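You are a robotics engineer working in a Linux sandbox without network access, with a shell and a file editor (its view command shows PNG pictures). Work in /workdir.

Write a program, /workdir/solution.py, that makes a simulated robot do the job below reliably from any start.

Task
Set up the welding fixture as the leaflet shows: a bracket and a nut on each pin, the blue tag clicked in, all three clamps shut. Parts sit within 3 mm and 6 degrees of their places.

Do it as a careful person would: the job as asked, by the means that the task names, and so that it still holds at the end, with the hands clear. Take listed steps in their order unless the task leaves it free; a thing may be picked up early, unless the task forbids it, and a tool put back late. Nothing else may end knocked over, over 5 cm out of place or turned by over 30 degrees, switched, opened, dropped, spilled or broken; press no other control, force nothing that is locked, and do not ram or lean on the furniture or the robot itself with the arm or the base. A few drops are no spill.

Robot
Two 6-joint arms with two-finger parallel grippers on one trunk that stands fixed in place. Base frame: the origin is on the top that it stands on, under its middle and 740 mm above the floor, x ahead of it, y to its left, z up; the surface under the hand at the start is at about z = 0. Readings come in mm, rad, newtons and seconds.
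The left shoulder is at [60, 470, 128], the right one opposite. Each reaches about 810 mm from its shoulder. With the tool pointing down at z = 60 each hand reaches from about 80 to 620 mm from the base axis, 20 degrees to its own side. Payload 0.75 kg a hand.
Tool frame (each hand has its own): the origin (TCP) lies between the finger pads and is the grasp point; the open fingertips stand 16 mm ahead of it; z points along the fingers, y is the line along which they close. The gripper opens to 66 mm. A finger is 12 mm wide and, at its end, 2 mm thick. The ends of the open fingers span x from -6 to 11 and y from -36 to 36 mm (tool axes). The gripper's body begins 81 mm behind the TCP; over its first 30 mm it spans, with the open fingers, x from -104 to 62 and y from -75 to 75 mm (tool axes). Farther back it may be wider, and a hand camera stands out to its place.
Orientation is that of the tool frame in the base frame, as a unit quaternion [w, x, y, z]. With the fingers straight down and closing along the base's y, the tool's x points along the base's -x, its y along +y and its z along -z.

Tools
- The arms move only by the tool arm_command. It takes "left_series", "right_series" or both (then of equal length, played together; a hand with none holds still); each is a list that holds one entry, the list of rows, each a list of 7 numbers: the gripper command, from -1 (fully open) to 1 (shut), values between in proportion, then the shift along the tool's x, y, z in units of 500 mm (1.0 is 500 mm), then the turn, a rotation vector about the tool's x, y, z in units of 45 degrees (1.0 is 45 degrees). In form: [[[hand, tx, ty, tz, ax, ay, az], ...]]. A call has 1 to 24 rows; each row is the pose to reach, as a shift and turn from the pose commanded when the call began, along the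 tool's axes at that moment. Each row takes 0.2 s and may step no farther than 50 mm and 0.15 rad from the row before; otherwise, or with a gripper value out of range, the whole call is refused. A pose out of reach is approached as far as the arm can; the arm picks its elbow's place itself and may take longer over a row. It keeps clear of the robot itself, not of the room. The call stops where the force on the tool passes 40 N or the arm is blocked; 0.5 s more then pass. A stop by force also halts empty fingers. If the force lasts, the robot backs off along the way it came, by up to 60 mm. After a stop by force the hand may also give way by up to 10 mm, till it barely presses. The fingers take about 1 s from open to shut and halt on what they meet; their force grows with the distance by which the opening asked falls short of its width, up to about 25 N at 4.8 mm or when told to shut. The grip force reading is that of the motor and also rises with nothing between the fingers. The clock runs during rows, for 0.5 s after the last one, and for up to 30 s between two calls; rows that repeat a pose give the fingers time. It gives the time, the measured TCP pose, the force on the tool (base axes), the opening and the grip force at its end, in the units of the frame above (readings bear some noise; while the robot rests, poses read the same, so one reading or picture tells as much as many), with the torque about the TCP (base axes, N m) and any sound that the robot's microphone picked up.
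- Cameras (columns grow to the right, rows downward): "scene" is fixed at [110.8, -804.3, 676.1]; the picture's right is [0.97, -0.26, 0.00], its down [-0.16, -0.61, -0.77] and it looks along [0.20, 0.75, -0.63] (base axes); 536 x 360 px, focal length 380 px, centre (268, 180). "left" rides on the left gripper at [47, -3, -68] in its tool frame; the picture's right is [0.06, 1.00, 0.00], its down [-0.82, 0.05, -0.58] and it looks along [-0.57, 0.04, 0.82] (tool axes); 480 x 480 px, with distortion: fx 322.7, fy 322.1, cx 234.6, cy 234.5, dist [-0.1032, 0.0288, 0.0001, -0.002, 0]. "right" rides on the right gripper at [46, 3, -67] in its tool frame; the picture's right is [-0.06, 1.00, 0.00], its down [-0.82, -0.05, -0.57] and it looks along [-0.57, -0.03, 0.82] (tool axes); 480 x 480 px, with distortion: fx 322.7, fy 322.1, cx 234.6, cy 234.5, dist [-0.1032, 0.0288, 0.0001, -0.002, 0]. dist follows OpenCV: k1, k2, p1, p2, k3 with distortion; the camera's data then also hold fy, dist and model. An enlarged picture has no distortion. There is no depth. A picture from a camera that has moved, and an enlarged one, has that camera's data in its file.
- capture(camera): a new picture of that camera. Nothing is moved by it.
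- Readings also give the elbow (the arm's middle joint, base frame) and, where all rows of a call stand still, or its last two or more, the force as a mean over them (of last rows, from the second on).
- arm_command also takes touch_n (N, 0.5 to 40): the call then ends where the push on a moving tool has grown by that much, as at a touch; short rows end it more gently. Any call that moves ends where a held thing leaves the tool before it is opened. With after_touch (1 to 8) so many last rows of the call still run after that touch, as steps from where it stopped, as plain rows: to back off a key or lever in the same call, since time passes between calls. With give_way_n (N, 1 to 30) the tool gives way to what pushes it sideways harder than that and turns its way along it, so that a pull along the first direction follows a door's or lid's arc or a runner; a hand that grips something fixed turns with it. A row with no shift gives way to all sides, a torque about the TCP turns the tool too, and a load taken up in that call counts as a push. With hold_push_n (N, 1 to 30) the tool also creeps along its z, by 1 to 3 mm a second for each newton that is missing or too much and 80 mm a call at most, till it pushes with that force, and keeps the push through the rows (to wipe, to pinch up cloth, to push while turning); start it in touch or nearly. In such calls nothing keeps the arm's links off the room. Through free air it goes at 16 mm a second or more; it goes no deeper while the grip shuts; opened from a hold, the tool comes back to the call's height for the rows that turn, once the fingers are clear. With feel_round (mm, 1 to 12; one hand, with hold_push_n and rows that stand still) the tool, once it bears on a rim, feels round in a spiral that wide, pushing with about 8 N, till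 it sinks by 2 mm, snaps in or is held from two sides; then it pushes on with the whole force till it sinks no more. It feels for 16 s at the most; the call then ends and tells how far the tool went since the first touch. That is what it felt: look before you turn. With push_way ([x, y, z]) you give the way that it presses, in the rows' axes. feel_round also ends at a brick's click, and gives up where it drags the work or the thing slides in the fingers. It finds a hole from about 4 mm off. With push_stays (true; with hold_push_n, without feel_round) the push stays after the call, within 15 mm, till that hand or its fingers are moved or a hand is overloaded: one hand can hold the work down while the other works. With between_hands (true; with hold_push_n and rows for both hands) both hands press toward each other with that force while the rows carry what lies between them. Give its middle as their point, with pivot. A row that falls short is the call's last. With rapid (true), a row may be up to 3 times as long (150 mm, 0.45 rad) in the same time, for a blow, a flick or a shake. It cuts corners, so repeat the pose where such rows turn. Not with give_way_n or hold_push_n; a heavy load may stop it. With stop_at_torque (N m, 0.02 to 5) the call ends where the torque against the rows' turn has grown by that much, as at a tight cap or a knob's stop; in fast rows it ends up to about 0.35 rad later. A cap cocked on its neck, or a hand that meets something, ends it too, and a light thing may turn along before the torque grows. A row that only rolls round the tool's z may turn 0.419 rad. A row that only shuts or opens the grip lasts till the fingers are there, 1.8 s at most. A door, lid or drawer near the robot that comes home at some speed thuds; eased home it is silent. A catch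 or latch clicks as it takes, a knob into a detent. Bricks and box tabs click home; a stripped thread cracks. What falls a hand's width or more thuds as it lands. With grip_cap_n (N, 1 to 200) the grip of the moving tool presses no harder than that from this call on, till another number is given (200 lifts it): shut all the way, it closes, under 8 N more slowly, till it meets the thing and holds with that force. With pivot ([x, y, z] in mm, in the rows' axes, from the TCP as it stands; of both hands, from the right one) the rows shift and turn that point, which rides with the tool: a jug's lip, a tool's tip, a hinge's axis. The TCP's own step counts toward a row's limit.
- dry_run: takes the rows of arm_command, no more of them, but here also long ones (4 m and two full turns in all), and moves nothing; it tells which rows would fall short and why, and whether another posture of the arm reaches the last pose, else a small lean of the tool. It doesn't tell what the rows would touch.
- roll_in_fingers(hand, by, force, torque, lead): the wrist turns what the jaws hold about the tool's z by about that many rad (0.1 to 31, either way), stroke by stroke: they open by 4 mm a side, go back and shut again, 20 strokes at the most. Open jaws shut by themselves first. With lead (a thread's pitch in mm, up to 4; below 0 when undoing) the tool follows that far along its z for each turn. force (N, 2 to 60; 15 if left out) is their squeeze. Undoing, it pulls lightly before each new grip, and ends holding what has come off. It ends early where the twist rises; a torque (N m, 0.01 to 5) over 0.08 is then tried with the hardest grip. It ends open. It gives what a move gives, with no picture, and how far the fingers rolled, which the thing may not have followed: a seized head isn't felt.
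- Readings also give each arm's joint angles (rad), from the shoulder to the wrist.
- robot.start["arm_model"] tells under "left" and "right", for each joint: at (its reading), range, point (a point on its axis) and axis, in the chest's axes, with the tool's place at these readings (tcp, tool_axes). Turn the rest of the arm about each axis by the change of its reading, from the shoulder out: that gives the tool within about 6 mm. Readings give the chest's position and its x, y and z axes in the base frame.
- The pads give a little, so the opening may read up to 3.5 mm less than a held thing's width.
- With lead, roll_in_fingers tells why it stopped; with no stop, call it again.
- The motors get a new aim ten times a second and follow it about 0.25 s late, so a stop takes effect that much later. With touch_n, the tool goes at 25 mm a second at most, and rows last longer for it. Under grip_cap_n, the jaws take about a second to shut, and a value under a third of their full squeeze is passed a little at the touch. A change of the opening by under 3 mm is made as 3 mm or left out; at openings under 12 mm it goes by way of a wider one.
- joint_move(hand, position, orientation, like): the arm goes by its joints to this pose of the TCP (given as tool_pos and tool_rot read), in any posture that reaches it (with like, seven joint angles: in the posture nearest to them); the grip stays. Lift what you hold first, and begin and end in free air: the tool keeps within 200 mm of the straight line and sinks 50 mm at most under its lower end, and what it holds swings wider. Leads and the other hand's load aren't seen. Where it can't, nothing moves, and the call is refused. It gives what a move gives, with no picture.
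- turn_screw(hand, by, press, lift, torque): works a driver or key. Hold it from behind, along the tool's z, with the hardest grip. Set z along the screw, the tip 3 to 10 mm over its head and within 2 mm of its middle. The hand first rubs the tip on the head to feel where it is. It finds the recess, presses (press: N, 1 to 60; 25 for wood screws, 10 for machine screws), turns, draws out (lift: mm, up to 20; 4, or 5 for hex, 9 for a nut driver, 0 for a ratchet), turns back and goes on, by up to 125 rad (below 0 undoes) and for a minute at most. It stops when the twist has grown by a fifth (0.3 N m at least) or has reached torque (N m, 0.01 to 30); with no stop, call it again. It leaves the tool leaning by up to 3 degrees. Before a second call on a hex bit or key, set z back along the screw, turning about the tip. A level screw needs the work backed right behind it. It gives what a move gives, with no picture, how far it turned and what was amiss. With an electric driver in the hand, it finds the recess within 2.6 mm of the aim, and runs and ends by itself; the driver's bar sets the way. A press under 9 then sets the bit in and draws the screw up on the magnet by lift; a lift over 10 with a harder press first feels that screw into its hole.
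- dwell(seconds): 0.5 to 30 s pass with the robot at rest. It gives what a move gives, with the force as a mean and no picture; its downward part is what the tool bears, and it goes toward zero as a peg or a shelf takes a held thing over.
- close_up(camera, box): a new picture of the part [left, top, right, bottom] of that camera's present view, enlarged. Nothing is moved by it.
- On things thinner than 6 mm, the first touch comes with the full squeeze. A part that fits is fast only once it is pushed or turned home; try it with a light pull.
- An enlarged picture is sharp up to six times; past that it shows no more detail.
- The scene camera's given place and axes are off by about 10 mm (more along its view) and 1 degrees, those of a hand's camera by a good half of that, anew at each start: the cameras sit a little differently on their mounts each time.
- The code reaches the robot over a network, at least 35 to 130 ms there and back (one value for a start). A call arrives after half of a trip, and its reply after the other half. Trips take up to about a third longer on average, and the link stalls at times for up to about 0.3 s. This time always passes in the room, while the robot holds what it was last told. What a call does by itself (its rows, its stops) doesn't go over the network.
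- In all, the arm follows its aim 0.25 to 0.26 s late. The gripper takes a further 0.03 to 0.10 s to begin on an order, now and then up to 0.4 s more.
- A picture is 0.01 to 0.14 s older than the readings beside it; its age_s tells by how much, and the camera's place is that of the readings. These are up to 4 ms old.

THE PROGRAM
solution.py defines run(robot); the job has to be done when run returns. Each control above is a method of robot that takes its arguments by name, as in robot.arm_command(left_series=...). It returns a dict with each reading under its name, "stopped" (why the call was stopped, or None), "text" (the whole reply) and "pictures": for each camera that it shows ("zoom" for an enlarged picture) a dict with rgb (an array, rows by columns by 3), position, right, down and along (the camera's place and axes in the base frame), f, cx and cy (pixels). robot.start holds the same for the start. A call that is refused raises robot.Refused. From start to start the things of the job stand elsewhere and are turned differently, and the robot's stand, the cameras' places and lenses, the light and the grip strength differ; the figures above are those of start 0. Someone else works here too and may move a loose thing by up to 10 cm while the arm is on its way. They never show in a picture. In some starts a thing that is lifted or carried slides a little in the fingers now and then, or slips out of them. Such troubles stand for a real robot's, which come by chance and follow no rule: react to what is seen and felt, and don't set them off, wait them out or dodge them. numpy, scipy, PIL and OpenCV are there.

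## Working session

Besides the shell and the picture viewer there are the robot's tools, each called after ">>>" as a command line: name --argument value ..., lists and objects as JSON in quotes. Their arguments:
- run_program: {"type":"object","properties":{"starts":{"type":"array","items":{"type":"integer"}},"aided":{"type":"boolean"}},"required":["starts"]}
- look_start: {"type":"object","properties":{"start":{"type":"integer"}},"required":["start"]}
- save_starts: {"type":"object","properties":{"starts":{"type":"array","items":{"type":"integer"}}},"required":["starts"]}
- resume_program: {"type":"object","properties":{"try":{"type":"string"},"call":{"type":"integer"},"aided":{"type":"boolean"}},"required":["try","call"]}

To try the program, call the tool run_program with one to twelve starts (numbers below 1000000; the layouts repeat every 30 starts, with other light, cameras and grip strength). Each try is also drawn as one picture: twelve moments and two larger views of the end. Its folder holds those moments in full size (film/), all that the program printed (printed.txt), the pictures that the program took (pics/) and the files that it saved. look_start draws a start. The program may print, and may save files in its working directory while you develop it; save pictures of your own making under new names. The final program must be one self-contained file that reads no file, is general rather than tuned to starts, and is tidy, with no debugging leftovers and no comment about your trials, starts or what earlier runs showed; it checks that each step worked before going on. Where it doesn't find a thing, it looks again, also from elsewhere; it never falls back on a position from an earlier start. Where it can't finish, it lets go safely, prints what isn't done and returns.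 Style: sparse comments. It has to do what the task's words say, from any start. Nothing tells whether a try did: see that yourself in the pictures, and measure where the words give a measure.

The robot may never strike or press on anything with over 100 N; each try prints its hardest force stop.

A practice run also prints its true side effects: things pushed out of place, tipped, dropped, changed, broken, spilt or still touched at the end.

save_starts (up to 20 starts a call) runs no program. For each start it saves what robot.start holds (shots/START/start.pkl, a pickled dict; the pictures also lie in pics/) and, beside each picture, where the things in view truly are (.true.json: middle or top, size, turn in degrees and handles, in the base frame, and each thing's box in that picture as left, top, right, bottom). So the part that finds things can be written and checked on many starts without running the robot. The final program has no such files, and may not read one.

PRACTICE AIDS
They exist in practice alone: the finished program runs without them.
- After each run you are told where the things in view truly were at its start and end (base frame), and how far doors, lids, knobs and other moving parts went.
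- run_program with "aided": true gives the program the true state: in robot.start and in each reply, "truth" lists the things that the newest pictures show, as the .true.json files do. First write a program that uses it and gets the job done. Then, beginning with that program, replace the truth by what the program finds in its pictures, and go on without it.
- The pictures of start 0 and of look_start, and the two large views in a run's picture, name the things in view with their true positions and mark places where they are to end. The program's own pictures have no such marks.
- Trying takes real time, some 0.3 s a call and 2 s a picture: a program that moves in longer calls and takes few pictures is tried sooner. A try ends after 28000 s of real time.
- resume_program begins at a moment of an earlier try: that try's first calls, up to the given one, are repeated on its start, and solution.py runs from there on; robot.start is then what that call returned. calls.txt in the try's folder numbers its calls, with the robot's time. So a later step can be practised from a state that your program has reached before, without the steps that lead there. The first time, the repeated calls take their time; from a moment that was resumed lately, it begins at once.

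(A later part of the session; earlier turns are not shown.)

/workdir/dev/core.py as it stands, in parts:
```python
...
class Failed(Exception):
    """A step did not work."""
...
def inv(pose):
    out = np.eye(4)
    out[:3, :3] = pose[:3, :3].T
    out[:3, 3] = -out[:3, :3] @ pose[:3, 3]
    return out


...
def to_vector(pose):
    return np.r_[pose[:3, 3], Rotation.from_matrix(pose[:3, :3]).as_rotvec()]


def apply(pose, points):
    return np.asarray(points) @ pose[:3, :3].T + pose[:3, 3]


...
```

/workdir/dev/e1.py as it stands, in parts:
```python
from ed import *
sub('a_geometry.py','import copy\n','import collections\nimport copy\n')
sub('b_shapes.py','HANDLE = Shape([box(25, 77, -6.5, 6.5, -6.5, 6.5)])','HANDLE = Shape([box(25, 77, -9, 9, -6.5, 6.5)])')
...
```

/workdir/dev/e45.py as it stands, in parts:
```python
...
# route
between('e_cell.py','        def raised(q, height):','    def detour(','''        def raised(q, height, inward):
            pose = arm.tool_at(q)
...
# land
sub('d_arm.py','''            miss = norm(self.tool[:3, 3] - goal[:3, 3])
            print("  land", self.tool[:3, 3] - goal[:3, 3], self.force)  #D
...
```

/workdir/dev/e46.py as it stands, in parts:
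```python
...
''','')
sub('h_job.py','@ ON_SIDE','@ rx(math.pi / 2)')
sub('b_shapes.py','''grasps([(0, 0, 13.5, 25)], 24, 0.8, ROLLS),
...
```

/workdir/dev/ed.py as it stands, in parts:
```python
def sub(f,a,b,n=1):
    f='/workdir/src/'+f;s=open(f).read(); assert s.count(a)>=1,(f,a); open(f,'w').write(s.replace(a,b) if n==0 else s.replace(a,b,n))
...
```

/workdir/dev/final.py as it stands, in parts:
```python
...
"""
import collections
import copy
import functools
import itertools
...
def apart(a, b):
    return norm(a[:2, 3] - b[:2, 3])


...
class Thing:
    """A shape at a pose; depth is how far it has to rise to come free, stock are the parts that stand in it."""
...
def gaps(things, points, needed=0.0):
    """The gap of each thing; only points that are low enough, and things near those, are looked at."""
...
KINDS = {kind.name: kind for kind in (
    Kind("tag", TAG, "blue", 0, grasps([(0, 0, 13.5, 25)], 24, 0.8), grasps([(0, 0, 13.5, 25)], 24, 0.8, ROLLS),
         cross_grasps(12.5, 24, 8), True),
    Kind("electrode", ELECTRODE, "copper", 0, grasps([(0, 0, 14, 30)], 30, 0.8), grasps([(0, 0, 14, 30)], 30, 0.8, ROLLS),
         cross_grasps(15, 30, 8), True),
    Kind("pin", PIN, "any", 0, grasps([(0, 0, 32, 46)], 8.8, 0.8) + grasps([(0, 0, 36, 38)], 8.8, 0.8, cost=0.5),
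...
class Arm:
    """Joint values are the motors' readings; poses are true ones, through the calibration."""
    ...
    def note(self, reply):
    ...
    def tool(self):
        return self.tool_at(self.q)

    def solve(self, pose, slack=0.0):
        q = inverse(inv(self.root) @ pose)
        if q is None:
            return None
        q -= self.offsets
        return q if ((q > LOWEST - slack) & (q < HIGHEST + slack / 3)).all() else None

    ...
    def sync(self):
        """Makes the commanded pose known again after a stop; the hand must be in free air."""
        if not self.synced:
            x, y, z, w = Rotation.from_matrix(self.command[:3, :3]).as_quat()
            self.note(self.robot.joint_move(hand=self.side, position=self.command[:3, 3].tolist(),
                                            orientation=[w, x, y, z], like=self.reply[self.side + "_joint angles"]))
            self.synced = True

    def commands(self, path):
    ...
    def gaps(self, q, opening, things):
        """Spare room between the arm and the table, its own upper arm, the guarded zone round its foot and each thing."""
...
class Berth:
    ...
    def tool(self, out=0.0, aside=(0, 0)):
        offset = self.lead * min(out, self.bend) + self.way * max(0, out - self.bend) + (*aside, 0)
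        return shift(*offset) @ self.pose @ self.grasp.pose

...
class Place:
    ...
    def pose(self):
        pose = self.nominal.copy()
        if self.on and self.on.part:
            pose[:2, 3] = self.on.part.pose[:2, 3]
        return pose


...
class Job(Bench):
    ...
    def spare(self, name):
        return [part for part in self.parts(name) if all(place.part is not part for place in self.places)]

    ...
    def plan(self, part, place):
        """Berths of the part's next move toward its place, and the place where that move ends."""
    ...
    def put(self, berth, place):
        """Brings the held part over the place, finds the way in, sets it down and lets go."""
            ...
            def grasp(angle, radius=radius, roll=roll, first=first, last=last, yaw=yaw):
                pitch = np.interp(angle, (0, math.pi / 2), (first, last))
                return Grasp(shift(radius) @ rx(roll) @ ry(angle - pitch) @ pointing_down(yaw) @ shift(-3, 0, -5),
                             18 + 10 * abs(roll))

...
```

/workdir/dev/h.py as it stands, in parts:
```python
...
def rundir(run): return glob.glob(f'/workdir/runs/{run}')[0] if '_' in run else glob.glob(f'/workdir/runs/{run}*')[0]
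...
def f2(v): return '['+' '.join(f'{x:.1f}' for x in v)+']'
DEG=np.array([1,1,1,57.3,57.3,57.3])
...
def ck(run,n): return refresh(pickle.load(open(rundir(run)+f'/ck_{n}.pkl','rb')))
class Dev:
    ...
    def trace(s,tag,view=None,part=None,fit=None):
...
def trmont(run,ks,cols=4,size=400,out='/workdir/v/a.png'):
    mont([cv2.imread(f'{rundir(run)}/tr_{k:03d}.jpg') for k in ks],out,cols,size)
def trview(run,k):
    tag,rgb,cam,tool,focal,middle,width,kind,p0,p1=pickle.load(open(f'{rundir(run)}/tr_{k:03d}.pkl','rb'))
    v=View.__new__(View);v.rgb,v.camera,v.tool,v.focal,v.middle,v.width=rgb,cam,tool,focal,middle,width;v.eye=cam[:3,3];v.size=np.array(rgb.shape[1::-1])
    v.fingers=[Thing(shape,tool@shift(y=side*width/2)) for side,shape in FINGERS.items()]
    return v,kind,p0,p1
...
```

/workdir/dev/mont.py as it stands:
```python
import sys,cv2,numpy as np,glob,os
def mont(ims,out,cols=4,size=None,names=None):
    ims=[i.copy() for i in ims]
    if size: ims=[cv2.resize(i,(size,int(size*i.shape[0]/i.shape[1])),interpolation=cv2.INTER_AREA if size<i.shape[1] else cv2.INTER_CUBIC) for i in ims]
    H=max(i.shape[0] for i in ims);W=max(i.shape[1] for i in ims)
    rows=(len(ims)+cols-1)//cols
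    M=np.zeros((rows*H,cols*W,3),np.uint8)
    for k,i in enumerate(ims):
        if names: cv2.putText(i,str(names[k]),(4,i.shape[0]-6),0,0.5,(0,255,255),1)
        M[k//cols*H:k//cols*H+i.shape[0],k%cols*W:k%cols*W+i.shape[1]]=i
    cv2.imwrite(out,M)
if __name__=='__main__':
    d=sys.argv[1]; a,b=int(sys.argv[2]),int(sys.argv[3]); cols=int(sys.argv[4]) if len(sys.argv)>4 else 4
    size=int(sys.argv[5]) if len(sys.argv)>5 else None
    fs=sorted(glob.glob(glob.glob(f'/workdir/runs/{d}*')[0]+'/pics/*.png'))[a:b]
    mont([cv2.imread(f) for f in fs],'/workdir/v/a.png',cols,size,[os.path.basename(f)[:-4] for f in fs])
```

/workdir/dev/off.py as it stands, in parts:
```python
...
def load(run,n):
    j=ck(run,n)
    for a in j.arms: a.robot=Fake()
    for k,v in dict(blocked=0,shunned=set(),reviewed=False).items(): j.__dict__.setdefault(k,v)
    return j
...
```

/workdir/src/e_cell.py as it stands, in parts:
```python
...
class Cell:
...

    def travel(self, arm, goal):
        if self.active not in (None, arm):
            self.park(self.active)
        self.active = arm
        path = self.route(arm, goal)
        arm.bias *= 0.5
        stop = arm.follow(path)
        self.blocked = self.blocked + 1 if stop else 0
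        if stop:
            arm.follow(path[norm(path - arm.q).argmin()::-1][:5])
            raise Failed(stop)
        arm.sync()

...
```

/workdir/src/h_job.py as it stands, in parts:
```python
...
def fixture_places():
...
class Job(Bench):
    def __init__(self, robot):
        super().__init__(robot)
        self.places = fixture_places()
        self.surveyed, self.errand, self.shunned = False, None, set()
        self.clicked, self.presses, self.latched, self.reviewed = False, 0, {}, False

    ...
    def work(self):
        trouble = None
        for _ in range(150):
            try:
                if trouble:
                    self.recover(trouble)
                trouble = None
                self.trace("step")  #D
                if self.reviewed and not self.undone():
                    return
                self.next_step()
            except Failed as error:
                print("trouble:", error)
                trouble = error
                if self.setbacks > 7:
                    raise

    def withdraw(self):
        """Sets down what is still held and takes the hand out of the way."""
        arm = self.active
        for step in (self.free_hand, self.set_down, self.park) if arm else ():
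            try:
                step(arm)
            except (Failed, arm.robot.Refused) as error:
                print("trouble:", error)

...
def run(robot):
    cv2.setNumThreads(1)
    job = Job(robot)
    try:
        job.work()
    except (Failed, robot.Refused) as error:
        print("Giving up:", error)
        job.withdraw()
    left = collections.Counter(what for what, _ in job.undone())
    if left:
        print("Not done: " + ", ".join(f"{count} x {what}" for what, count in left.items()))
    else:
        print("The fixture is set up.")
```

```bash
cd /workdir/dev; python3 - <<'E'
from ed import *
sub('e_cell.py','''    def travel(self, arm, goal):
        if self.active not in (None, arm):
''','''    def travel(self, arm, goal):
        if goal is None:
            raise Failed("a pose is out of reach")
        if self.active not in (None, arm):
''')
sub('h_job.py','''            except Failed as error:
                print("trouble:", error)
                trouble = error
''','''            except self.troubles as error:
                print("trouble:", error)
                trouble = error
''')
sub('h_job.py','''            except (Failed, arm.robot.Refused) as error:
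''','''            except self.troubles as error:
''')
sub('h_job.py','''        self.places = fixture_places()
''','''        self.places, self.troubles = fixture_places(), (Failed, robot.Refused)
''')
sub('h_job.py','''    except (Failed, robot.Refused) as error:
        print("Giving up:", error)
''','''    except Exception as error:
        print("Giving up:", error)
''')
sub('h_job.py','''    if left:
        print("Not done: " + ", ".join(f"{count} x {what}" for what, count in left.items()))
''','''    if not job.clicked:
        left["tag clicked in"] = 1
    if left:
        print("Not done: " + ", ".join(f"{count} x {what}" for what, count in left.items()))
''')
E
cat build.py; cat h.py; grep -n "#D" ../src/h_job.py | head -60
```

```text
import glob,sys,re
src='\n\n\n'.join(open(f).read().strip('\n') for f in sorted(glob.glob('/workdir/src/[a-z]_*.py')))+'\n'
open('/workdir/dev/core.py','w').write(src)
clean=''.join(l for l in src.splitlines(True) if not l.rstrip().endswith('#D'))
clean=re.sub(r'\n{4,}','\n\n\n',clean)
open('/workdir/dev/final.py','w').write(clean)
compile(clean,'final','exec')
if 'final' in sys.argv: open('/workdir/solution.py','w').write(clean)
if 'dev' in sys.argv: open('/workdir/solution.py','w').write('''import sys,os; os.environ['OMP_NUM_THREADS']='1'; os.environ['OPENBLAS_NUM_THREADS']='1'; sys.path.insert(0,'/workdir/dev')
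from h import *
def run(robot): cv2.setNumThreads(1); go(robot)
''')
# development harness: logging, replay, overlays
import sys,pickle,glob,time,copy,os
sys.path.insert(0,'/workdir/dev')
import core
from core import *
from mont import mont
np.set_printoptions(precision=2,suppress=True,linewidth=200)
class Log:
    keep=0
    def __init__(s,robot): s.r=robot; s.log=[('start',{},robot.start)]; s.start=robot.start; s.Refused=robot.Refused; s.n=0; s.views=[]
    def __getattr__(s,n):
        if n.startswith('__'): raise AttributeError(n)
        def f(**k):
            s.n+=1
            r=getattr(s.r,n)(**k); s.log.append((n,k,{**r,'pictures':{}} if s.n>s.keep else r)); return r
        return f
    def __reduce__(s): return (type(None),())
    def save(s): pickle.dump(s.log,open('log.pkl','wb'))
class End(BaseException): pass
class Replay:
    class Refused(Exception): pass
    def __init__(s,run):
        s.log=pickle.load(open(rundir(run)+'/log.pkl','rb')); s.start=s.log[0][2]; s.n=0
    def __reduce__(s): return (type(None),())
    def __getattr__(s,n):
        if n.startswith('__'): raise AttributeError(n)
        def f(**k):
            s.n+=1
            if s.n>=len(s.log): raise End()
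            if s.log[s.n][0]!=n: print('replay diverged at',s.n,n,s.log[s.n][0]); raise End()
            return s.log[s.n][2]
        return f
def rundir(run): return glob.glob(f'/workdir/runs/{run}')[0] if '_' in run else glob.glob(f'/workdir/runs/{run}*')[0]
def draw(view,items,scale=1,gam=.7,crop=None,others=()):
    im=((view.rgb[...,::-1]/255.)**gam*255).astype(np.uint8);o=np.zeros(2)
    if crop is not None:
        c,h=crop;o=np.clip(np.round(c).astype(int)-h,0,480-2*h);im=im[o[1]:o[1]+2*h,o[0]:o[0]+2*h]
    im=cv2.resize(im,None,fx=scale,fy=scale,interpolation=cv2.INTER_CUBIC)
    for shape,pose,col in items:
        if not shape.lines: continue
        P,_=view.edges(shape,pose,others)
        for u in view.project(pose,P): cv2.circle(im,tuple(np.round(((u-o+.5)*scale-.5)*4).astype(int).tolist()),3,col,-1,cv2.LINE_AA,2)
    return im
def f2(v): return '['+' '.join(f'{x:.1f}' for x in v)+']'
DEG=np.array([1,1,1,57.3,57.3,57.3])
def refresh(j):
    for p in j.loose: p.kind=KINDS[p.kind.name];p.shape=p.kind.shape
    for p in j.places: p.kind=KINDS[p.kind.name]
    j.plate.shape=PLATE
    for t in j.levers: t.shape=LEVER;t.pose[0,3]=PIVOT_X
    j.leaflet.shape=LEAFLET;j.mast.shape=MAST
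    for t in j.feet: t.shape=ARM_FOOT
    for t,sh in zip(getattr(j,'walls',[]),WALLS): t.shape=sh
    return j
def ck(run,n): return refresh(pickle.load(open(rundir(run)+f'/ck_{n}.pkl','rb')))
class Dev:
    """tracing and checkpoints for a Job"""
    def __init__(s,robot,ckpt=None):
        s.R=Log(robot);s.k=0;s.base=0;s.out=open('trace.txt','w')
        if ckpt:
            s.job=pickle.load(open(glob.glob(f'/workdir/runs/{ckpt[0]}*/ck_{ckpt[1]}.pkl')[0],'rb'));s.base=ckpt[1]
            for a in s.job.arms:
                a.robot=s.R;a.berth=getattr(a,"berth",None)
                if not hasattr(a,'lens'): a.lens=pickle.load(open('/workdir/shots/6/start.pkl','rb'))['pictures'][a.side]
                if a.load: a.load.part.kind=KINDS[a.load.part.kind.name]
            refresh(s.job)
            for k,v in dict(latched={},mirages=[],blocked=0,shunned=set(),reviewed=False,errand=None,setbacks=0,clicked=True,presses=0,slots=[],last_seen=None).items(): s.job.__dict__.setdefault(k,v)
            if not hasattr(s.job.loose[0],'stock'):
                for t in s.job.fixed+s.job.loose: t.stock=[]
                s.job.parts('holder')[0].stock=s.job.spare('pin')+s.job.spare('nut')
            for p in s.job.loose: p.kind=KINDS[p.kind.name];p.shape=p.kind.shape
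            for p in s.job.places: p.kind=KINDS[p.kind.name]
        else: s.job=None
        Job.trace=lambda job,*a: (setattr(s,'job',job),s.trace(*a))
        core.print=s.note
    @property
    def n(s): return s.base+s.R.n
    def note(s,*a):
        print(s.n,*[f2(x) if isinstance(x,np.ndarray) else x for x in a],file=s.out,flush=True)
        if isinstance(a[0],str) and a[0].startswith(('trouble','Giving','Not done','The fix')): print(s.n,*a)
    def trace(s,tag,view=None,part=None,fit=None):
        if tag=='step': s.ckpt('step');return
        if tag=='over': s.job.berth=view;s.ckpt('over');return
        if tag=='search':
            s.k+=1;s.note(f'#{s.k}',tag,view.arm.side[0],[k.name for k in s.job.missing()])
            im=draw(view,[(t.shape,t.pose,(0,255,255)) for t in s.job.loose]);cv2.putText(im,f'{s.k} {tag}',(4,18),0,.6,(0,255,0),2)
            cv2.imwrite(f'tr_{s.k:03d}.jpg',im)
            pickle.dump((tag,view.rgb,view.camera,view.tool,view.focal,view.middle,view.width,None,None,None),open(f'tr_{s.k:03d}.pkl','wb'));return
        s.k+=1;d=to_vector(inv(part.pose)@fit.pose)*DEG
        s.note(f'#{s.k}',tag,part.kind.name if part.kind else '',view.arm.side[0],f2(d),fit.count,f'{fit.share:.2f}',part.kind and f'{view.filled(part.kind,fit.pose,s.job.things(part)):.2f}',f'x{view.focal[0]/322:.1f}')
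        im=draw(view,[(part.shape,fit.pose,(0,255,255))],others=s.job.things(part));cv2.putText(im,f'{s.k} {tag}',(4,18),0,.6,(0,255,0),2)
        cv2.imwrite(f'tr_{s.k:03d}.jpg',im)
        pickle.dump((tag,view.rgb,view.camera,view.tool,view.focal,view.middle,view.width,part.kind and part.kind.name,part.pose,fit.pose),open(f'tr_{s.k:03d}.pkl','wb'))
    def ckpt(s,why=''):
        pickle.dump(s.job,open(f'ck_{s.n}.pkl','wb'));s.note('ckpt',why)
def skipping():
    rec=Job.recover
    def recover(j,trouble):
        rec(j,trouble)
        if (j.setbacks>2 or 'not found' in str(trouble)) and j.errand and not any(a.load for a in j.arms):
            part,place=j.errand;core.print('trouble: SKIP',part.kind.name);j.errand=None;j.setbacks=0
            if part in j.loose: j.loose.remove(part);j.fixed.insert(3,part)
            for o in j.loose: o.stock=[p for p in o.stock if p is not part]
            COUNTS[part.kind.name]-=1;j.clicked|=part.kind.name=='tag'
            j.places=[p for p in j.places if p is not place and p.on is not place and not (p.on and p.on.on is place)]
    Job.recover=recover
def unskip(j):
    new=fixture_places()
    for p in new: p.part=next((o.part for o in j.places if o.kind is p.kind and np.abs(o.nominal-p.nominal).max()<4),None)
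    j.places=new;j.loose+=[t for t in j.fixed if t.kind];j.fixed=[t for t in j.fixed if not t.kind];refresh(j)
def go(robot,ckpt=None,prep=None):
    D=Dev(robot,ckpt);j=D.job
    if prep: prep(j)
    try:
        if ckpt:
            try:
                j.work()
            except Failed as e: print('giving up',e)
            j.withdraw();print([w for w,_ in j.undone()])
        else: core.run(D.R)
    finally: D.R.save()
def trmont(run,ks,cols=4,size=400,out='/workdir/v/a.png'):
    mont([cv2.imread(f'{rundir(run)}/tr_{k:03d}.jpg') for k in ks],out,cols,size)
def trview(run,k):
    tag,rgb,cam,tool,focal,middle,width,kind,p0,p1=pickle.load(open(f'{rundir(run)}/tr_{k:03d}.pkl','rb'))
    v=View.__new__(View);v.rgb,v.camera,v.tool,v.focal,v.middle,v.width=rgb,cam,tool,focal,middle,width;v.eye=cam[:3,3];v.size=np.array(rgb.shape[1::-1])
    v.fingers=[Thing(shape,tool@shift(y=side*width/2)) for side,shape in FINGERS.items()]
    return v,kind,p0,p1
def dropping(counts,seed,tilt=('tag','electrode')):
    """dev only: lets go of parts during the first lift"""
    rng=np.random.default_rng(seed);leave=Berth.leave;done=set()
    def f(b):
        a=b.arm
        if a.load and counts.get(a.load.part.kind.name,0)>0 and id(a.load.part) not in done:
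            name=a.load.part.kind.name;counts[name]-=1;done.add(id(a.load.part))
            h=min(rng.uniform(22,48),b.length);T=b.tool(h);a.slide(b.tool(min(h,b.bend)),T)
            if name in tilt:
                for s in (1,-1):
                    U=T@ry(s*0.7)
                    if U[2,2]<-0.45 and a.solve(U) is not None: a.slide(U);T=U;break
            v=np.r_[rng.normal(size=2)*1.5,3]
            w=a.width;a.opening=min(w+9,66);a.slide(shift(*v*3)@T,step=3,hold=3)
            a.grip(0);core.print('trouble: DROPPED',name,round(h))
            a.slide(b.tool(b.length))
            raise Failed('the held thing left the tool')
        leave(b)
    Berth.leave=f
def dropping2(counts,seed):
    """dev only: lets go of parts on the way"""
    rng=np.random.default_rng(seed);travel=Cell.travel;done=set();keep=[]
    def f(j,a,goal):
        if a.load and counts.get(a.load.part.kind.name,0)>0 and id(a.load.part) not in done:
            name=a.load.part.kind.name;counts[name]-=1;done.add(id(a.load.part));keep.append(a.load.part)
            path=j.route(a,goal);k=min(int(rng.integers(1,10)),len(path)-3)
            poses=list(a.commands(list(path[:k+3])))
            ser=a.series(poses);rows=ser[a.side+'_series'][0];w=a.width
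            for r in rows[k-1:]: r[0]=1-2*min(w+7,66)/66
            try: a.note(a.robot.arm_command(**ser));a.command=poses[-1]
            except a.robot.Refused as e: core.print('trouble: REFUSED');a.aim=a.q;return travel(j,a,goal)
            a.grip(min(w+9,66));a.grip(0);core.print('trouble: DROPPED',name,k,a.tool[:3,3].round())
            raise Failed('the held thing left the tool')
        travel(j,a,goal)
    Cell.travel=f
116:                self.trace("take", view, part, fit)  #D
119:                    self.trace("other", view, part, other)  #D
128:                    self.trace("lean", view, part, fit)  #D
162:        print("  grip", kind.name, off * (1, 1, 1, 57, 57, 57), arm.width)  #D
187:        self.trace("load", view, part, best)  #D
193:            self.trace("under", view, guide, fit)  #D
231:            print("  over", berth.reached)  #D
234:            self.trace("over", berth)  #D
244:        print("  proud", proud)  #D
255:            print("  down", berth.reached, berth.arm.force)  #D
275:            print("  press", by, aim + trim, berth.reached - (0, 0, depth), arm.force)  #D
306:            print("  press", push, arm.tool[:3, 3] - berth.tool()[:3, 3], arm.force, arm.heard)  #D
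336:            print("move", kind.name, pick.arm.side, goal is place, round(pick.cost + put.cost, 2), round(math.degrees(math.acos(-pick.grasp.pose[2, 2]))))  #D
382:        print("  lever", np.degrees(angles[shares > shares.max() - 0.05].mean()), shares.max())  #D
392:                self.trace("lever", view, lever, Fit(pivot @ ry(-angle)))  #D
412:            print("  swing", round(np.degrees(aim)), round(np.degrees(reached()), 1), arm.force, arm.width, arm.heard, stop and stop[:50])  #D
425:        print("shut", arm.side, before.grasp.pose[:3, 2], before.cost, after.cost)  #D
434:        print("  grip", arm.width)  #D
437:        self.trace("over", before)  #D
457:            self.trace("lever", view, lever, Fit(lever.pose))  #D
511:                self.trace("lean", view, part, fit)  #D
533:            self.trace("step")  #D
551:                self.trace("step")  #D
570:    def trace(self, *args): pass  #D
```

```bash
cd /workdir/dev; python3 - <<'E'
from ed import *
sub('h_job.py','''            except self.troubles as error:
                print("trouble:", error)
                trouble = error
''','''            except Failed as error:
                print("trouble:", error)
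                trouble = error
''')
sub('h_job.py','''            except self.troubles as error:
''','''            except Exception as error:
''')
sub('h_job.py','''        self.places, self.troubles = fixture_places(), (Failed, robot.Refused)
''','''        self.places = fixture_places()
''')
sub('d_arm.py','''            self.note(self.robot.joint_move(hand=self.side, position=self.command[:3, 3].tolist(),
                                            orientation=[w, x, y, z], like=self.reply[self.side + "_joint angles"]))
            self.synced = True
''','''            with contextlib.suppress(self.robot.Refused):
                self.note(self.robot.joint_move(hand=self.side, position=self.command[:3, 3].tolist(),
                                                orientation=[w, x, y, z], like=self.reply[self.side + "_joint angles"]))
                self.synced = True
''')
sub('a_geometry.py','''import collections
''','''import collections
import contextlib
''')
E
python3 build.py dev; python3 names.py final.py; diff final.py ../final_064.py
```

```text
unused globals ['__doc__', 'run']
attrs never read []
attrs never set []
long lines [] lines 2060
7d6
< import contextlib
897,900c896,898
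<             with contextlib.suppress(self.robot.Refused):
<                 self.note(self.robot.joint_move(hand=self.side, position=self.command[:3, 3].tolist(),
<                                                 orientation=[w, x, y, z], like=self.reply[self.side + "_joint angles"]))
<                 self.synced = True
---
>             self.note(self.robot.joint_move(hand=self.side, position=self.command[:3, 3].tolist(),
>                                             orientation=[w, x, y, z], like=self.reply[self.side + "_joint angles"]))
>             self.synced = True
1088,1089d1085
<         if goal is None:
<             raise Failed("a pose is out of reach")
2042c2038
<             except Exception as error:
---
>             except (Failed, arm.robot.Refused) as error:
2051c2047
<     except Exception as error:
---
>     except (Failed, robot.Refused) as error:
2055,2056d2050
<     if not job.clicked:
<         left["tag clicked in"] = 1
```

>>> run_program --starts '[1005]'

```text
start 1005: the program ran to its end; ended at 1253 s after 987 calls; force stops 1, the hardest at 56 N; side effects: none; picture: runs/066_start1005/film.png
truly, at the start (base frame, mm): copper electrode middle [137.0, -191.0, 15.0], turned 147.0 degrees; black locating pin middle [243.0, -247.0, 31.0], turned -83.0 degrees; white rest block middle [223.0, -422.0, 21.0], turned -1.0 degrees; bracket blank middle [90.0, 280.0, 17.0], turned -139.0 degrees; copper electrode middle [435.0, -251.0, 15.0], turned 12.0 degrees; black locating pin middle [302.0, -240.0, 31.0], turned -83.0 degrees; white rest block middle [585.0, -334.0, 21.0], turned -2.0 degrees; bracket blank middle [327.0, 290.0, 17.0], turned -88.0 degrees; weld nut middle [298.0, -204.0, 24.0], turned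 -83.0 degrees; copper electrode middle [165.0, -359.0, 15.0], turned 32.0 degrees; black locating pin middle [362.0, -232.0, 31.0], turned -83.0 degrees; white rest block middle [376.0, -360.0, 21.0], turned -69.0 degrees; bracket blank middle [480.0, 365.0, 17.0], turned -173.0 degrees; weld nut middle [358.0, -197.0, 24.0], turned -83.0 degrees; pin and nut holder middle [300.0, -222.0, 13.0], turned -83.0 degrees; right red clamp middle [454.0, -100.0, 79.0], turned to 90.0 degrees (shut 0.0, open 90.0)
truly, at the end (base frame, mm): black locating pin middle [295.0, -99.0, 35.0], turned -75.0 degrees; white rest block middle [370.0, -101.0, 29.0], turned -90.0 degrees; bracket blank middle [310.0, -100.0, 55.0], turned 178.0 degrees; weld nut middle [295.0, -99.0, 45.0], turned -90.0 degrees; black locating pin middle [295.0, 0.0, 35.0], turned -56.0 degrees; white rest block middle [370.0, 101.0, 29.0], turned 90.0 degrees; bracket blank middle [310.0, -1.0, 55.0], turned 179.0 degrees; weld nut middle [296.0, 0.0, 45.0], turned -90.0 degrees; black locating pin middle [295.0, 101.0, 35.0], turned -43.0 degrees; white rest block middle [370.0, 0.0, 29.0], turned -90.0 degrees; bracket blank middle [310.0, 100.0, 55.0], turned 180.0 degrees; weld nut middle [296.0, 100.0, 45.0], turned -30.0 degrees; blue data tag middle [233.0, -50.0, 21.0], turned -123.0 degrees; middle red clamp middle [414.0, 0.0, 93.0], turned to 0.0 degrees (shut 0.0, open 90.0); left red clamp middle [414.0, 100.0, 93.0], turned to -0.0 degrees (shut 0.0, open 90.0); right red clamp middle [414.0, -100.0, 93.0], turned to 0.0 degrees (shut 0.0, open 90.0)
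truly, parts that move: right red clamp turns from 0 (shut) to 90 (open) degrees: 90 at the start, -0 to 90 on the way, 0 at the end; left red clamp turns from 0 (shut) to 90 (open) degrees: 90 at the start, -0 to 90 on the way, -0 at the end; middle red clamp turns from 0 (shut) to 90 (open) degrees: 90 at the start, 0 to 90 on the way, 0 at the end
644 trouble: stopped in row 7 (left hand): the force on the tool passed its limit at 56 N (the readings are from after the stop); the commanded pose is now the measured one
987 The fixture is set up.
```

```bash
cd /workdir/runs/066_start1005; awk '$1>590 && $1<720' trace.txt | cut -c1-200; grep -v dry_run calls.txt | awk '$1>630 && $1<648'
```

```text
636 move bracket left False 0.4 9
640 #88 take bracket l [1.7 0.3 0.0 0.0 -0.0 0.7] 218 0.85 0.97 x1.6
643 #89 take bracket l [-0.3 -0.4 0.2 0.0 0.0 -1.4] 219 0.86 0.98 x1.2
644 trouble: stopped in row 7 (left hand): the force on the tool passed its limit at 56 N (the readings are from after the stop); the commanded pose is now the measured one
648 ckpt step
698 move bracket left False 0.44 0
703 #90 take bracket l [-0.0 -0.3 -0.3 0.0 -0.0 0.8] 246 0.83 0.98 x1.7
706 #91 take bracket l [0.7 0.4 -0.2 0.0 -0.0 0.1] 238 0.84 0.96 x1.3
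707   land [0.4 -0.8 -0.8] [0.8 -0.2 5.2]
708   grip bracket [0.2 -0.9 -0.8 -0.3 -0.2 0.0] 56.1
712 #92 load bracket l [0.1 -0.0 0.3 0.2 -0.5 0.1] 225 0.80 0.96 x1.0
713   land [-0.1 0.5 -1.7] [0.4 -1.8 1.5]
713   over [-0.1 0.5 5.3]
713 ckpt over
714   down [-0.0 -0.3 -1.1] [0.7 -1.0 9.6]
637 756.7 s arm_command
638 762.1 s arm_command
639 763.2 s dwell
640 763.2 s close_up
641 766.3 s arm_command
642 767.4 s dwell
643 767.4 s close_up
644 769.5 s arm_command
645 770.5 s dwell
646 771.5 s dwell
647 772.5 s arm_command
```

```bash
cd /workdir/dev; cat > /tmp/k.py <<'E'
import sys; sys.path.insert(0,'/workdir/dev')
from h import *
run='066_start1005'
log=pickle.load(open(rundir(run)+'/log.pkl','rb'))
for n in list(range(638,647))+list(range(700,709)):
    name,k,r=log[n]
    print(n,name,r.get('left_tool_pos'),r.get('left_joint angles'),r.get('left_wrist_force'), len(k['left_series'][0]) if 'left_series' in k else '')
print(np.array(log[644][1]['left_series'][0])*[1,500,500,500,45,45,45])
print(np.array(log[707][1]['left_series'][0])*[1,500,500,500,45,45,45])
for k in (88,89,90,91):
    v,kind,p0,p1=trview(run,k)
    print(k,'part in tool',f2(to_vector(inv(v.tool)@p1)*DEG), 'part',f2(to_vector(p1)*DEG),'hold in tool',apply(inv(v.tool)@p1,(-34,2,12)))
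    print('   tool in part', (inv(p1)@v.tool).round(2)[:3].tolist())
trmont(run,[88,89,90,91],size=420)
E
python3 /tmp/k.py
```

```text
638 arm_command [58.8, 290.8, 99.3] [1.644, -0.414, 0.0, 2.431, -0.065, 1.253, -0.712] [0.6, -0.4, 4.6] 24
639 dwell [58.8, 291.0, 99.1] [1.644, -0.414, 0.0, 2.433, -0.065, 1.253, -0.712] [0.4, -0.1, 4.2] 
640 close_up None None None 
641 arm_command [88.3, 293.3, 51.6] [1.499, -0.312, 0.0, 2.538, -0.091, 1.04, -0.81] [-2.3, 0.4, 12.4] 11
642 dwell [88.3, 293.3, 51.5] [1.499, -0.312, 0.0, 2.538, -0.091, 1.04, -0.812] [-3.1, 1.4, 13.0] 
643 close_up None None None 
644 arm_command [98.5, 283.9, 47.6] [1.477, -0.312, 0.0, 2.552, -0.127, 0.962, -0.831] [-3.5, 3.3, 13.8] 12
645 dwell [98.9, 284.3, 47.9] [1.47, -0.312, 0.0, 2.55, -0.122, 0.965, -0.834] [-2.5, 2.2, -1.2] 
646 dwell [98.8, 284.2, 48.0] [1.47, -0.314, 0.0, 2.55, -0.122, 0.965, -0.834] [-1.3, 2.2, 1.0] 
700 joint_move [103.5, 294.3, 147.3] [1.271, -0.553, 0.0, 2.353, 0.052, 1.367, -1.134] [1.7, -3.4, 3.4] 
701 dwell [102.9, 294.6, 147.0] [1.274, -0.553, 0.0, 2.353, 0.052, 1.367, -1.131] [2.3, -2.8, 2.7] 
702 dwell [102.8, 294.7, 146.8] [1.274, -0.555, 0.0, 2.354, 0.052, 1.367, -1.131] [1.1, -3.0, 2.4] 
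703 close_up None None None 
704 arm_command [102.7, 295.7, 56.3] [1.286, -0.405, 0.0, 2.585, 0.045, 0.981, -1.11] [-0.2, 0.1, 4.6] 15
705 dwell [102.6, 295.9, 56.1] [1.286, -0.405, 0.0, 2.585, 0.045, 0.981, -1.11] [-0.3, 0.3, 5.8] 
706 close_up None None None 
707 arm_command [104.3, 294.8, 21.9] [1.286, -0.284, 0.0, 2.637, 0.047, 0.819, -1.108] [0.9, -0.4, 4.7] 12
708 arm_command [104.1, 295.3, 21.6] [1.286, -0.284, 0.0, 2.637, 0.047, 0.819, -1.108] [-0.6, 0.4, 12.8] 2
[[-1.    1.65  0.78  4.11 -0.09 -0.04 -0.05]
 [-1.    2.79  2.04  7.2  -0.14 -0.04  0.12]
 [-1.    3.94  3.31 10.29 -0.19 -0.04  0.29]
 [-1.    5.09  4.57 13.38 -0.23 -0.04  0.45]
 [-1.    6.24  5.84 16.47 -0.28 -0.04  0.62]
 [-1.    7.39  7.1  19.56 -0.33 -0.04  0.78]
 [-1.    8.55  8.37 22.65 -0.38 -0.03  0.95]
 [-1.    9.03  9.14 25.88 -0.4  -0.02  0.92]
 [-1.    9.5   9.9  29.1  -0.41 -0.01  0.89]
 [-1.    9.5   9.9  29.1  -0.41 -0.01  0.89]
 [-1.    9.5   9.9  29.1  -0.41 -0.01  0.89]
 [-1.    9.5   9.9  29.1  -0.41 -0.01  0.89]]
[[-1.    0.48  0.46  4.52  0.22  0.04 -0.1 ]
 [-1.    0.52  0.62  8.1   0.21  0.07 -0.13]
 [-1.    0.55  0.79 11.68  0.2   0.09 -0.16]
 [-1.    0.59  0.96 15.26  0.18  0.12 -0.18]
 [-1.    0.64  1.13 18.83  0.17  0.14 -0.21]
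 [-1.    0.68  1.3  22.41  0.16  0.17 -0.24]
 [-1.    0.75  1.49 25.99  0.14  0.2  -0.27]
 [-1.    0.95  1.64 29.46  0.13  0.23 -0.31]
 [-1.    1.16  1.79 32.92  0.11  0.26 -0.34]
 [-1.    1.16  1.79 32.92  0.11  0.26 -0.34]
 [-1.    1.16  1.79 32.92  0.11  0.26 -0.34]
 [-1.    1.16  1.79 32.92  0.11  0.26 -0.34]]
88 part in tool [-6.1 22.7 99.8 1.3 171.6 0.4] part [-217.0 268.8 0.0 -0.0 0.0 -138.0] hold in tool [29.31 24.22 92.93]
   tool in part [[-0.99, 0.02, -0.15, 8.28], [0.01, 1.0, 0.01, -23.22], [0.15, 0.0, -0.99, 99.51]]
89 part in tool [-23.0 5.2 48.6 -1.7 171.4 -0.3] part [-217.0 269.3 0.2 -0.0 0.0 -139.4] hold in tool [12.37  7.86 41.88]
   tool in part [[-0.99, -0.02, -0.15, -15.33], [-0.02, 1.0, -0.0, -5.42], [0.15, -0.0, -0.99, 51.56]]
90 part in tool [-30.3 -2.6 147.4 -0.8 -179.8 0.1] part [-217.2 269.6 -0.1 -0.0 -0.0 -138.7] hold in tool [  3.65  -0.94 135.3 ]
   tool in part [[-1.0, 0.01, 0.0, -30.92], [0.01, 1.0, -0.0, 3.07], [-0.0, -0.0, -1.0, 147.31]]
91 part in tool [-31.0 -1.5 56.7 -0.2 -180.0 -0.5] part [-217.4 268.8 -0.3 -0.0 -0.0 -138.6] hold in tool [ 3.02  0.45 44.66]
   tool in part [[-1.0, 0.0, 0.0, -30.99], [0.0, 1.0, 0.01, 1.28], [-0.0, 0.01, -1.0, 56.66]]
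```

View /workdir/v/a.png

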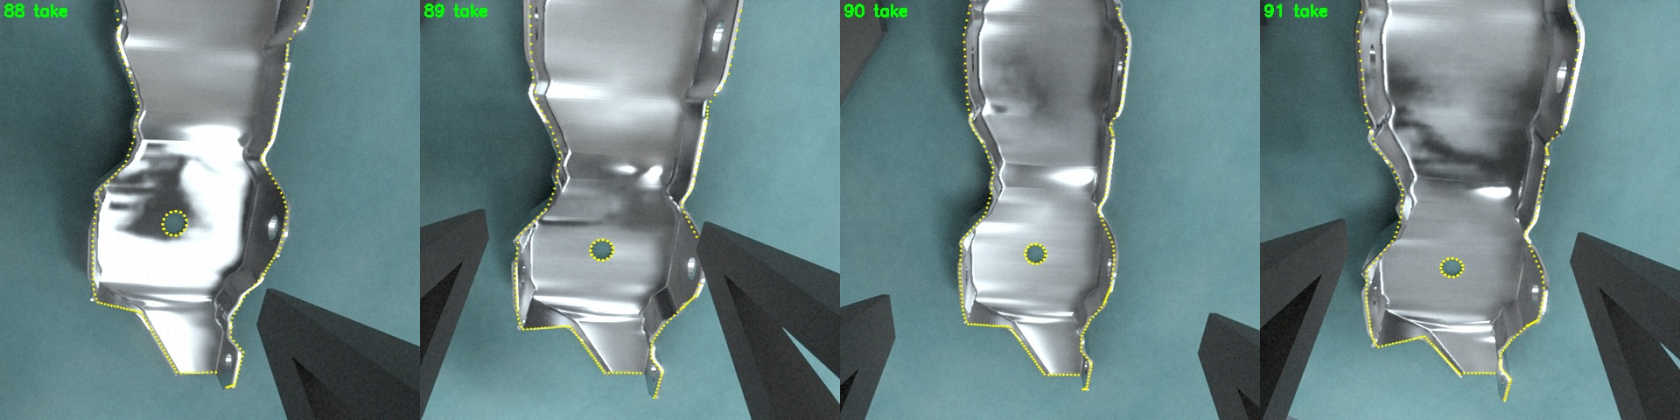

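```bash
cd /workdir/dev; grep "ckpt step" ../runs/066_start1005/trace.txt | tr '\n' ' '; cat > /tmp/k2.py <<'E'
import sys; sys.path.insert(0,'/workdir/dev')
from h import *
run='066_start1005'
ns=[int(l.split()[0]) for l in open(rundir(run)+'/trace.txt') if 'ckpt step' in l]
n=max(x for x in ns if x<636)
j=ck(run,n)
Arm.allows=lambda s,p:True
kind=KINDS['bracket']
empty=[p for p in j.places if p.kind is kind and not p.part]
pairs=zip(sorted(j.spare('bracket'),key=lambda p:p.pose[1,3]),empty)
part,place=max(pairs,key=lambda pair:apart(pair[0].pose,pair[1].pose))
t=time.time();pick,put,goal=j.plan(part,place);print(time.time()-t)
print(pick.cost,put.cost,pick.lead,pick.bend,pick.way,pick.length,pick.grasp.pose.round(2))
own=[Thing(kind.shape,pick.pose)]
for out in np.arange(0,50,2.75):
    print(out,pick.arm.gaps(pick.arm.solve(pick.tool(out)),pick.opening,own))
E
python3 /tmp/k2.py; sed -n 166,281p final.py
```

```text
0 ckpt step 105 ckpt step 131 ckpt step 134 ckpt step 156 ckpt step 181 ckpt step 187 ckpt step 211 ckpt step 313 ckpt step 336 ckpt step 364 ckpt step 390 ckpt step 417 ckpt step 443 ckpt step 467 ckpt step 541 ckpt step 648 ckpt step 720 ckpt step 747 ckpt step 771 ckpt step 805 ckpt step 828 ckpt step 853 ckpt step 881 ckpt step 908 ckpt step 934 ckpt step 957 ckpt step 984 ckpt step 987 ckpt step 2.0785651206970215
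0.35171774405455564 0.04740370523069276 [0. 0. 1.] 3.0 [-0.52 -0.08  0.85] 91.0 [[ -0.99   0.    -0.15 -29.46]
 [  0.     1.     0.     2.  ]
 [  0.15   0.    -0.99  23.12]
 [  0.     0.     0.     1.  ]]
0.0 [ 6.92 65.47  7.67  2.57]
2.75 [ 9.67 65.21  7.67  3.84]
5.5 [12.04 65.19  7.62  4.24]
8.25 [14.37 65.25  7.57  3.91]
11.0 [16.7  65.38  7.51  3.16]
13.75 [19.03 65.56  7.46  2.61]
16.5 [21.36 65.71  7.49  2.62]
19.25 [23.69 65.72  8.    1.93]
22.0 [26.02 65.74  8.51  2.76]
24.75 [28.35 65.82  9.02  3.59]
27.5 [30.68 65.95  9.52  4.39]
30.25 [33.01 66.15 10.03  4.55]
33.0 [35.34 66.41 10.54  5.07]
35.75 [37.67 66.73 11.05  4.86]
38.5 [40.   67.12  9.64  6.46]
41.25 [42.33 67.56  7.31  6.97]
44.0 [44.66 68.06  5.39  7.49]
46.75 [46.99 68.63  6.44  8.01]
49.5 [49.32 69.25  8.32  8.52]
    return line[i] + tangents * (at - along[i])[:, None], tangents


class Shape:
    """Convex pieces, and the edges that a camera sees of them.

    rims are edges of recesses, seen well only from across; barrels (r0, z0, r1, z1) add outlines.
    """

    def __init__(self, pieces, lines=(), rims=(), barrels=(), step=2.0, slack=0.25):
        self.pieces = [np.array(piece, float) for piece in pieces]
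        self.hulls = [ConvexHull(piece) for piece in self.pieces]
        planes = [np.unique(hull.equations.round(4) + 0.0, axis=0) for hull in self.hulls]
        self.planes = np.concatenate(planes)
        self.starts = np.cumsum([0] + [len(p) for p in planes[:-1]])
        corners = np.concatenate(self.pieces)
        self.low, self.high = corners.min(0), corners.max(0)
        self.centre, self.radius = (self.low + self.high) / 2, norm(self.high - self.low) / 2
        self.box = np.array(list(itertools.product(*zip(self.low, self.high))))
        self.barrels, self.step, self.slack = barrels, step, slack
        self.lines = [sample_line(line, step) for line in lines]
        self.rims = [sample_line(rim, step / 2) for rim in rims]

    def cloud(self, step):
        """Points on the surface, closer together along its sharp edges."""
        faces, creases = [], []
        for hull in self.hulls:
            for corners, normal, neighbours in zip(hull.points[hull.simplices], hull.equations[:, :3], hull.neighbors):
                n = math.ceil(2 * norm(corners - np.roll(corners, 1, 0)).max() / step)
                mix = np.array([(i, j, n - i - j) for i in range(n + 1) for j in range(n + 1 - i)])
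                sharp = ((mix == 0) & (hull.equations[neighbours, :3] @ normal < 0.8)).any(1)
                faces.append(mix @ corners / n)
                creases.append(faces[-1][sharp])
        corners = np.concatenate([hull.points[hull.vertices] for hull in self.hulls])
        return np.r_[thin_out(corners, step / 4), thin_out(np.concatenate(creases), step / 2),
                     thin_out(np.concatenate(faces), step)]

    def edges(self, eye):
        parts = list(self.lines)
        for points, tangents in self.rims:
            sight = eye - points
            across = (np.cross([0, 0, 1], tangents) * sight).sum(1) > 0.08 * norm(sight)
            parts.append((points[across], tangents[across]))
        for r0, z0, r1, z1 in self.barrels:
            grazing = (r0 + (r1 - r0) * (eye[2] - z0) / (z1 - z0)) / norm(eye[:2])
            for side in (-1, 1) if abs(grazing) < 0.7 else ():
                turn = rz(math.atan2(eye[1], eye[0]) + side * math.acos(grazing))
                parts.append(sample_line(apply(turn, [(r0, 0, z0), (r1, 0, z1)]), self.step))
        return [np.concatenate(column) for column in zip(*parts)]


def thin_out(points, step):
    return points[np.unique(np.round(points / step), axis=0, return_index=True)[1]]


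class Thing:
    """A shape at a pose; depth is how far it has to rise to come free, stock are the parts that stand in it."""

    def __init__(self, shape, pose, kind=None):
        self.shape, self.pose, self.kind = shape, pose, kind
        self.depth, self.stock = 0.0, []

    def move(self, pose):
        for part in self.stock:
            part.pose = pose @ inv(self.pose) @ part.pose
        self.pose = pose

    @property
    def lying(self):
        return self.pose[2, 2] < 0.9

    @property
    def corners(self):
        return apply(self.pose, np.concatenate(self.shape.pieces))

    def gap(self, points, needed=0.0):
        """Least room that the points have beyond what they need, never overstated and ROOMY at most."""
        shape, local = self.shape, apply(inv(self.pose), points)
        needed = np.broadcast_to(needed, len(local))
        near = np.maximum(shape.low - local, local - shape.high).max(1) < needed + ROOMY
        if not near.any():
            return ROOMY
        over = local[near] @ shape.planes[:, :3].T + shape.planes[:, 3]
        return min(ROOMY, (np.maximum.reduceat(over, shape.starts, axis=1).min(1) - needed[near]).min())

    def hides(self, points, eye, grown=0.0):
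        """Whether the line of sight to each point passes through this thing."""
        shape, back = self.shape, inv(self.pose)
        local, eye = apply(back, points), apply(back, eye)
        sight = local - eye
        nearest = np.clip(sight @ (shape.centre - eye) / (sight ** 2).sum(1), 0, 1)
        near = norm(eye + sight * nearest[:, None] - shape.centre) < shape.radius + 2 * abs(grown)
        out = np.zeros(len(local), bool)
        if near.any():
            a = local[near] @ shape.planes[:, :3].T + shape.planes[:, 3] - grown
            b = shape.planes[:, :3] @ eye + shape.planes[:, 3] - grown
            cross = a / np.where(a == b, 1, a - b)
            enter = np.maximum.reduceat(np.where(a > 0, np.where(b > 0, 2, cross), 0), shape.starts, axis=1)
            leave = np.minimum.reduceat(np.where((a <= 0) & (b > 0), cross, 1), shape.starts, axis=1)
            out[near] = (enter < leave).any(1)
        return out


def gaps(things, points, needed=0.0):
    """The gap of each thing; only points that are low enough, and things near those, are looked at."""
    needed = np.broadcast_to(needed, len(points))
    order = np.argsort(points[:, 2] - needed)
    points, needed = points[order], needed[order]
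    low = np.minimum.accumulate(points - needed[:, None]) - ROOMY
    high = np.maximum.accumulate(points + needed[:, None]) + ROOMY
    poses = np.reshape([thing.pose for thing in things], (-1, 4, 4))
    boxes = np.reshape([thing.shape.box for thing in things], (-1, 8, 3))
    boxes = boxes @ poses[:, :3, :3].transpose(0, 2, 1) + poses[:, None, :3, 3]
    counts = np.searchsorted(points[:, 2] - needed - ROOMY, boxes[:, :, 2].max(1))
    near = (counts > 0) & ((low[counts - 1] < boxes.max(1)) & (high[counts - 1] > boxes.min(1))).all(1)
    return np.array([thing.gap(points[:count], needed[:count]) if close else ROOMY
```

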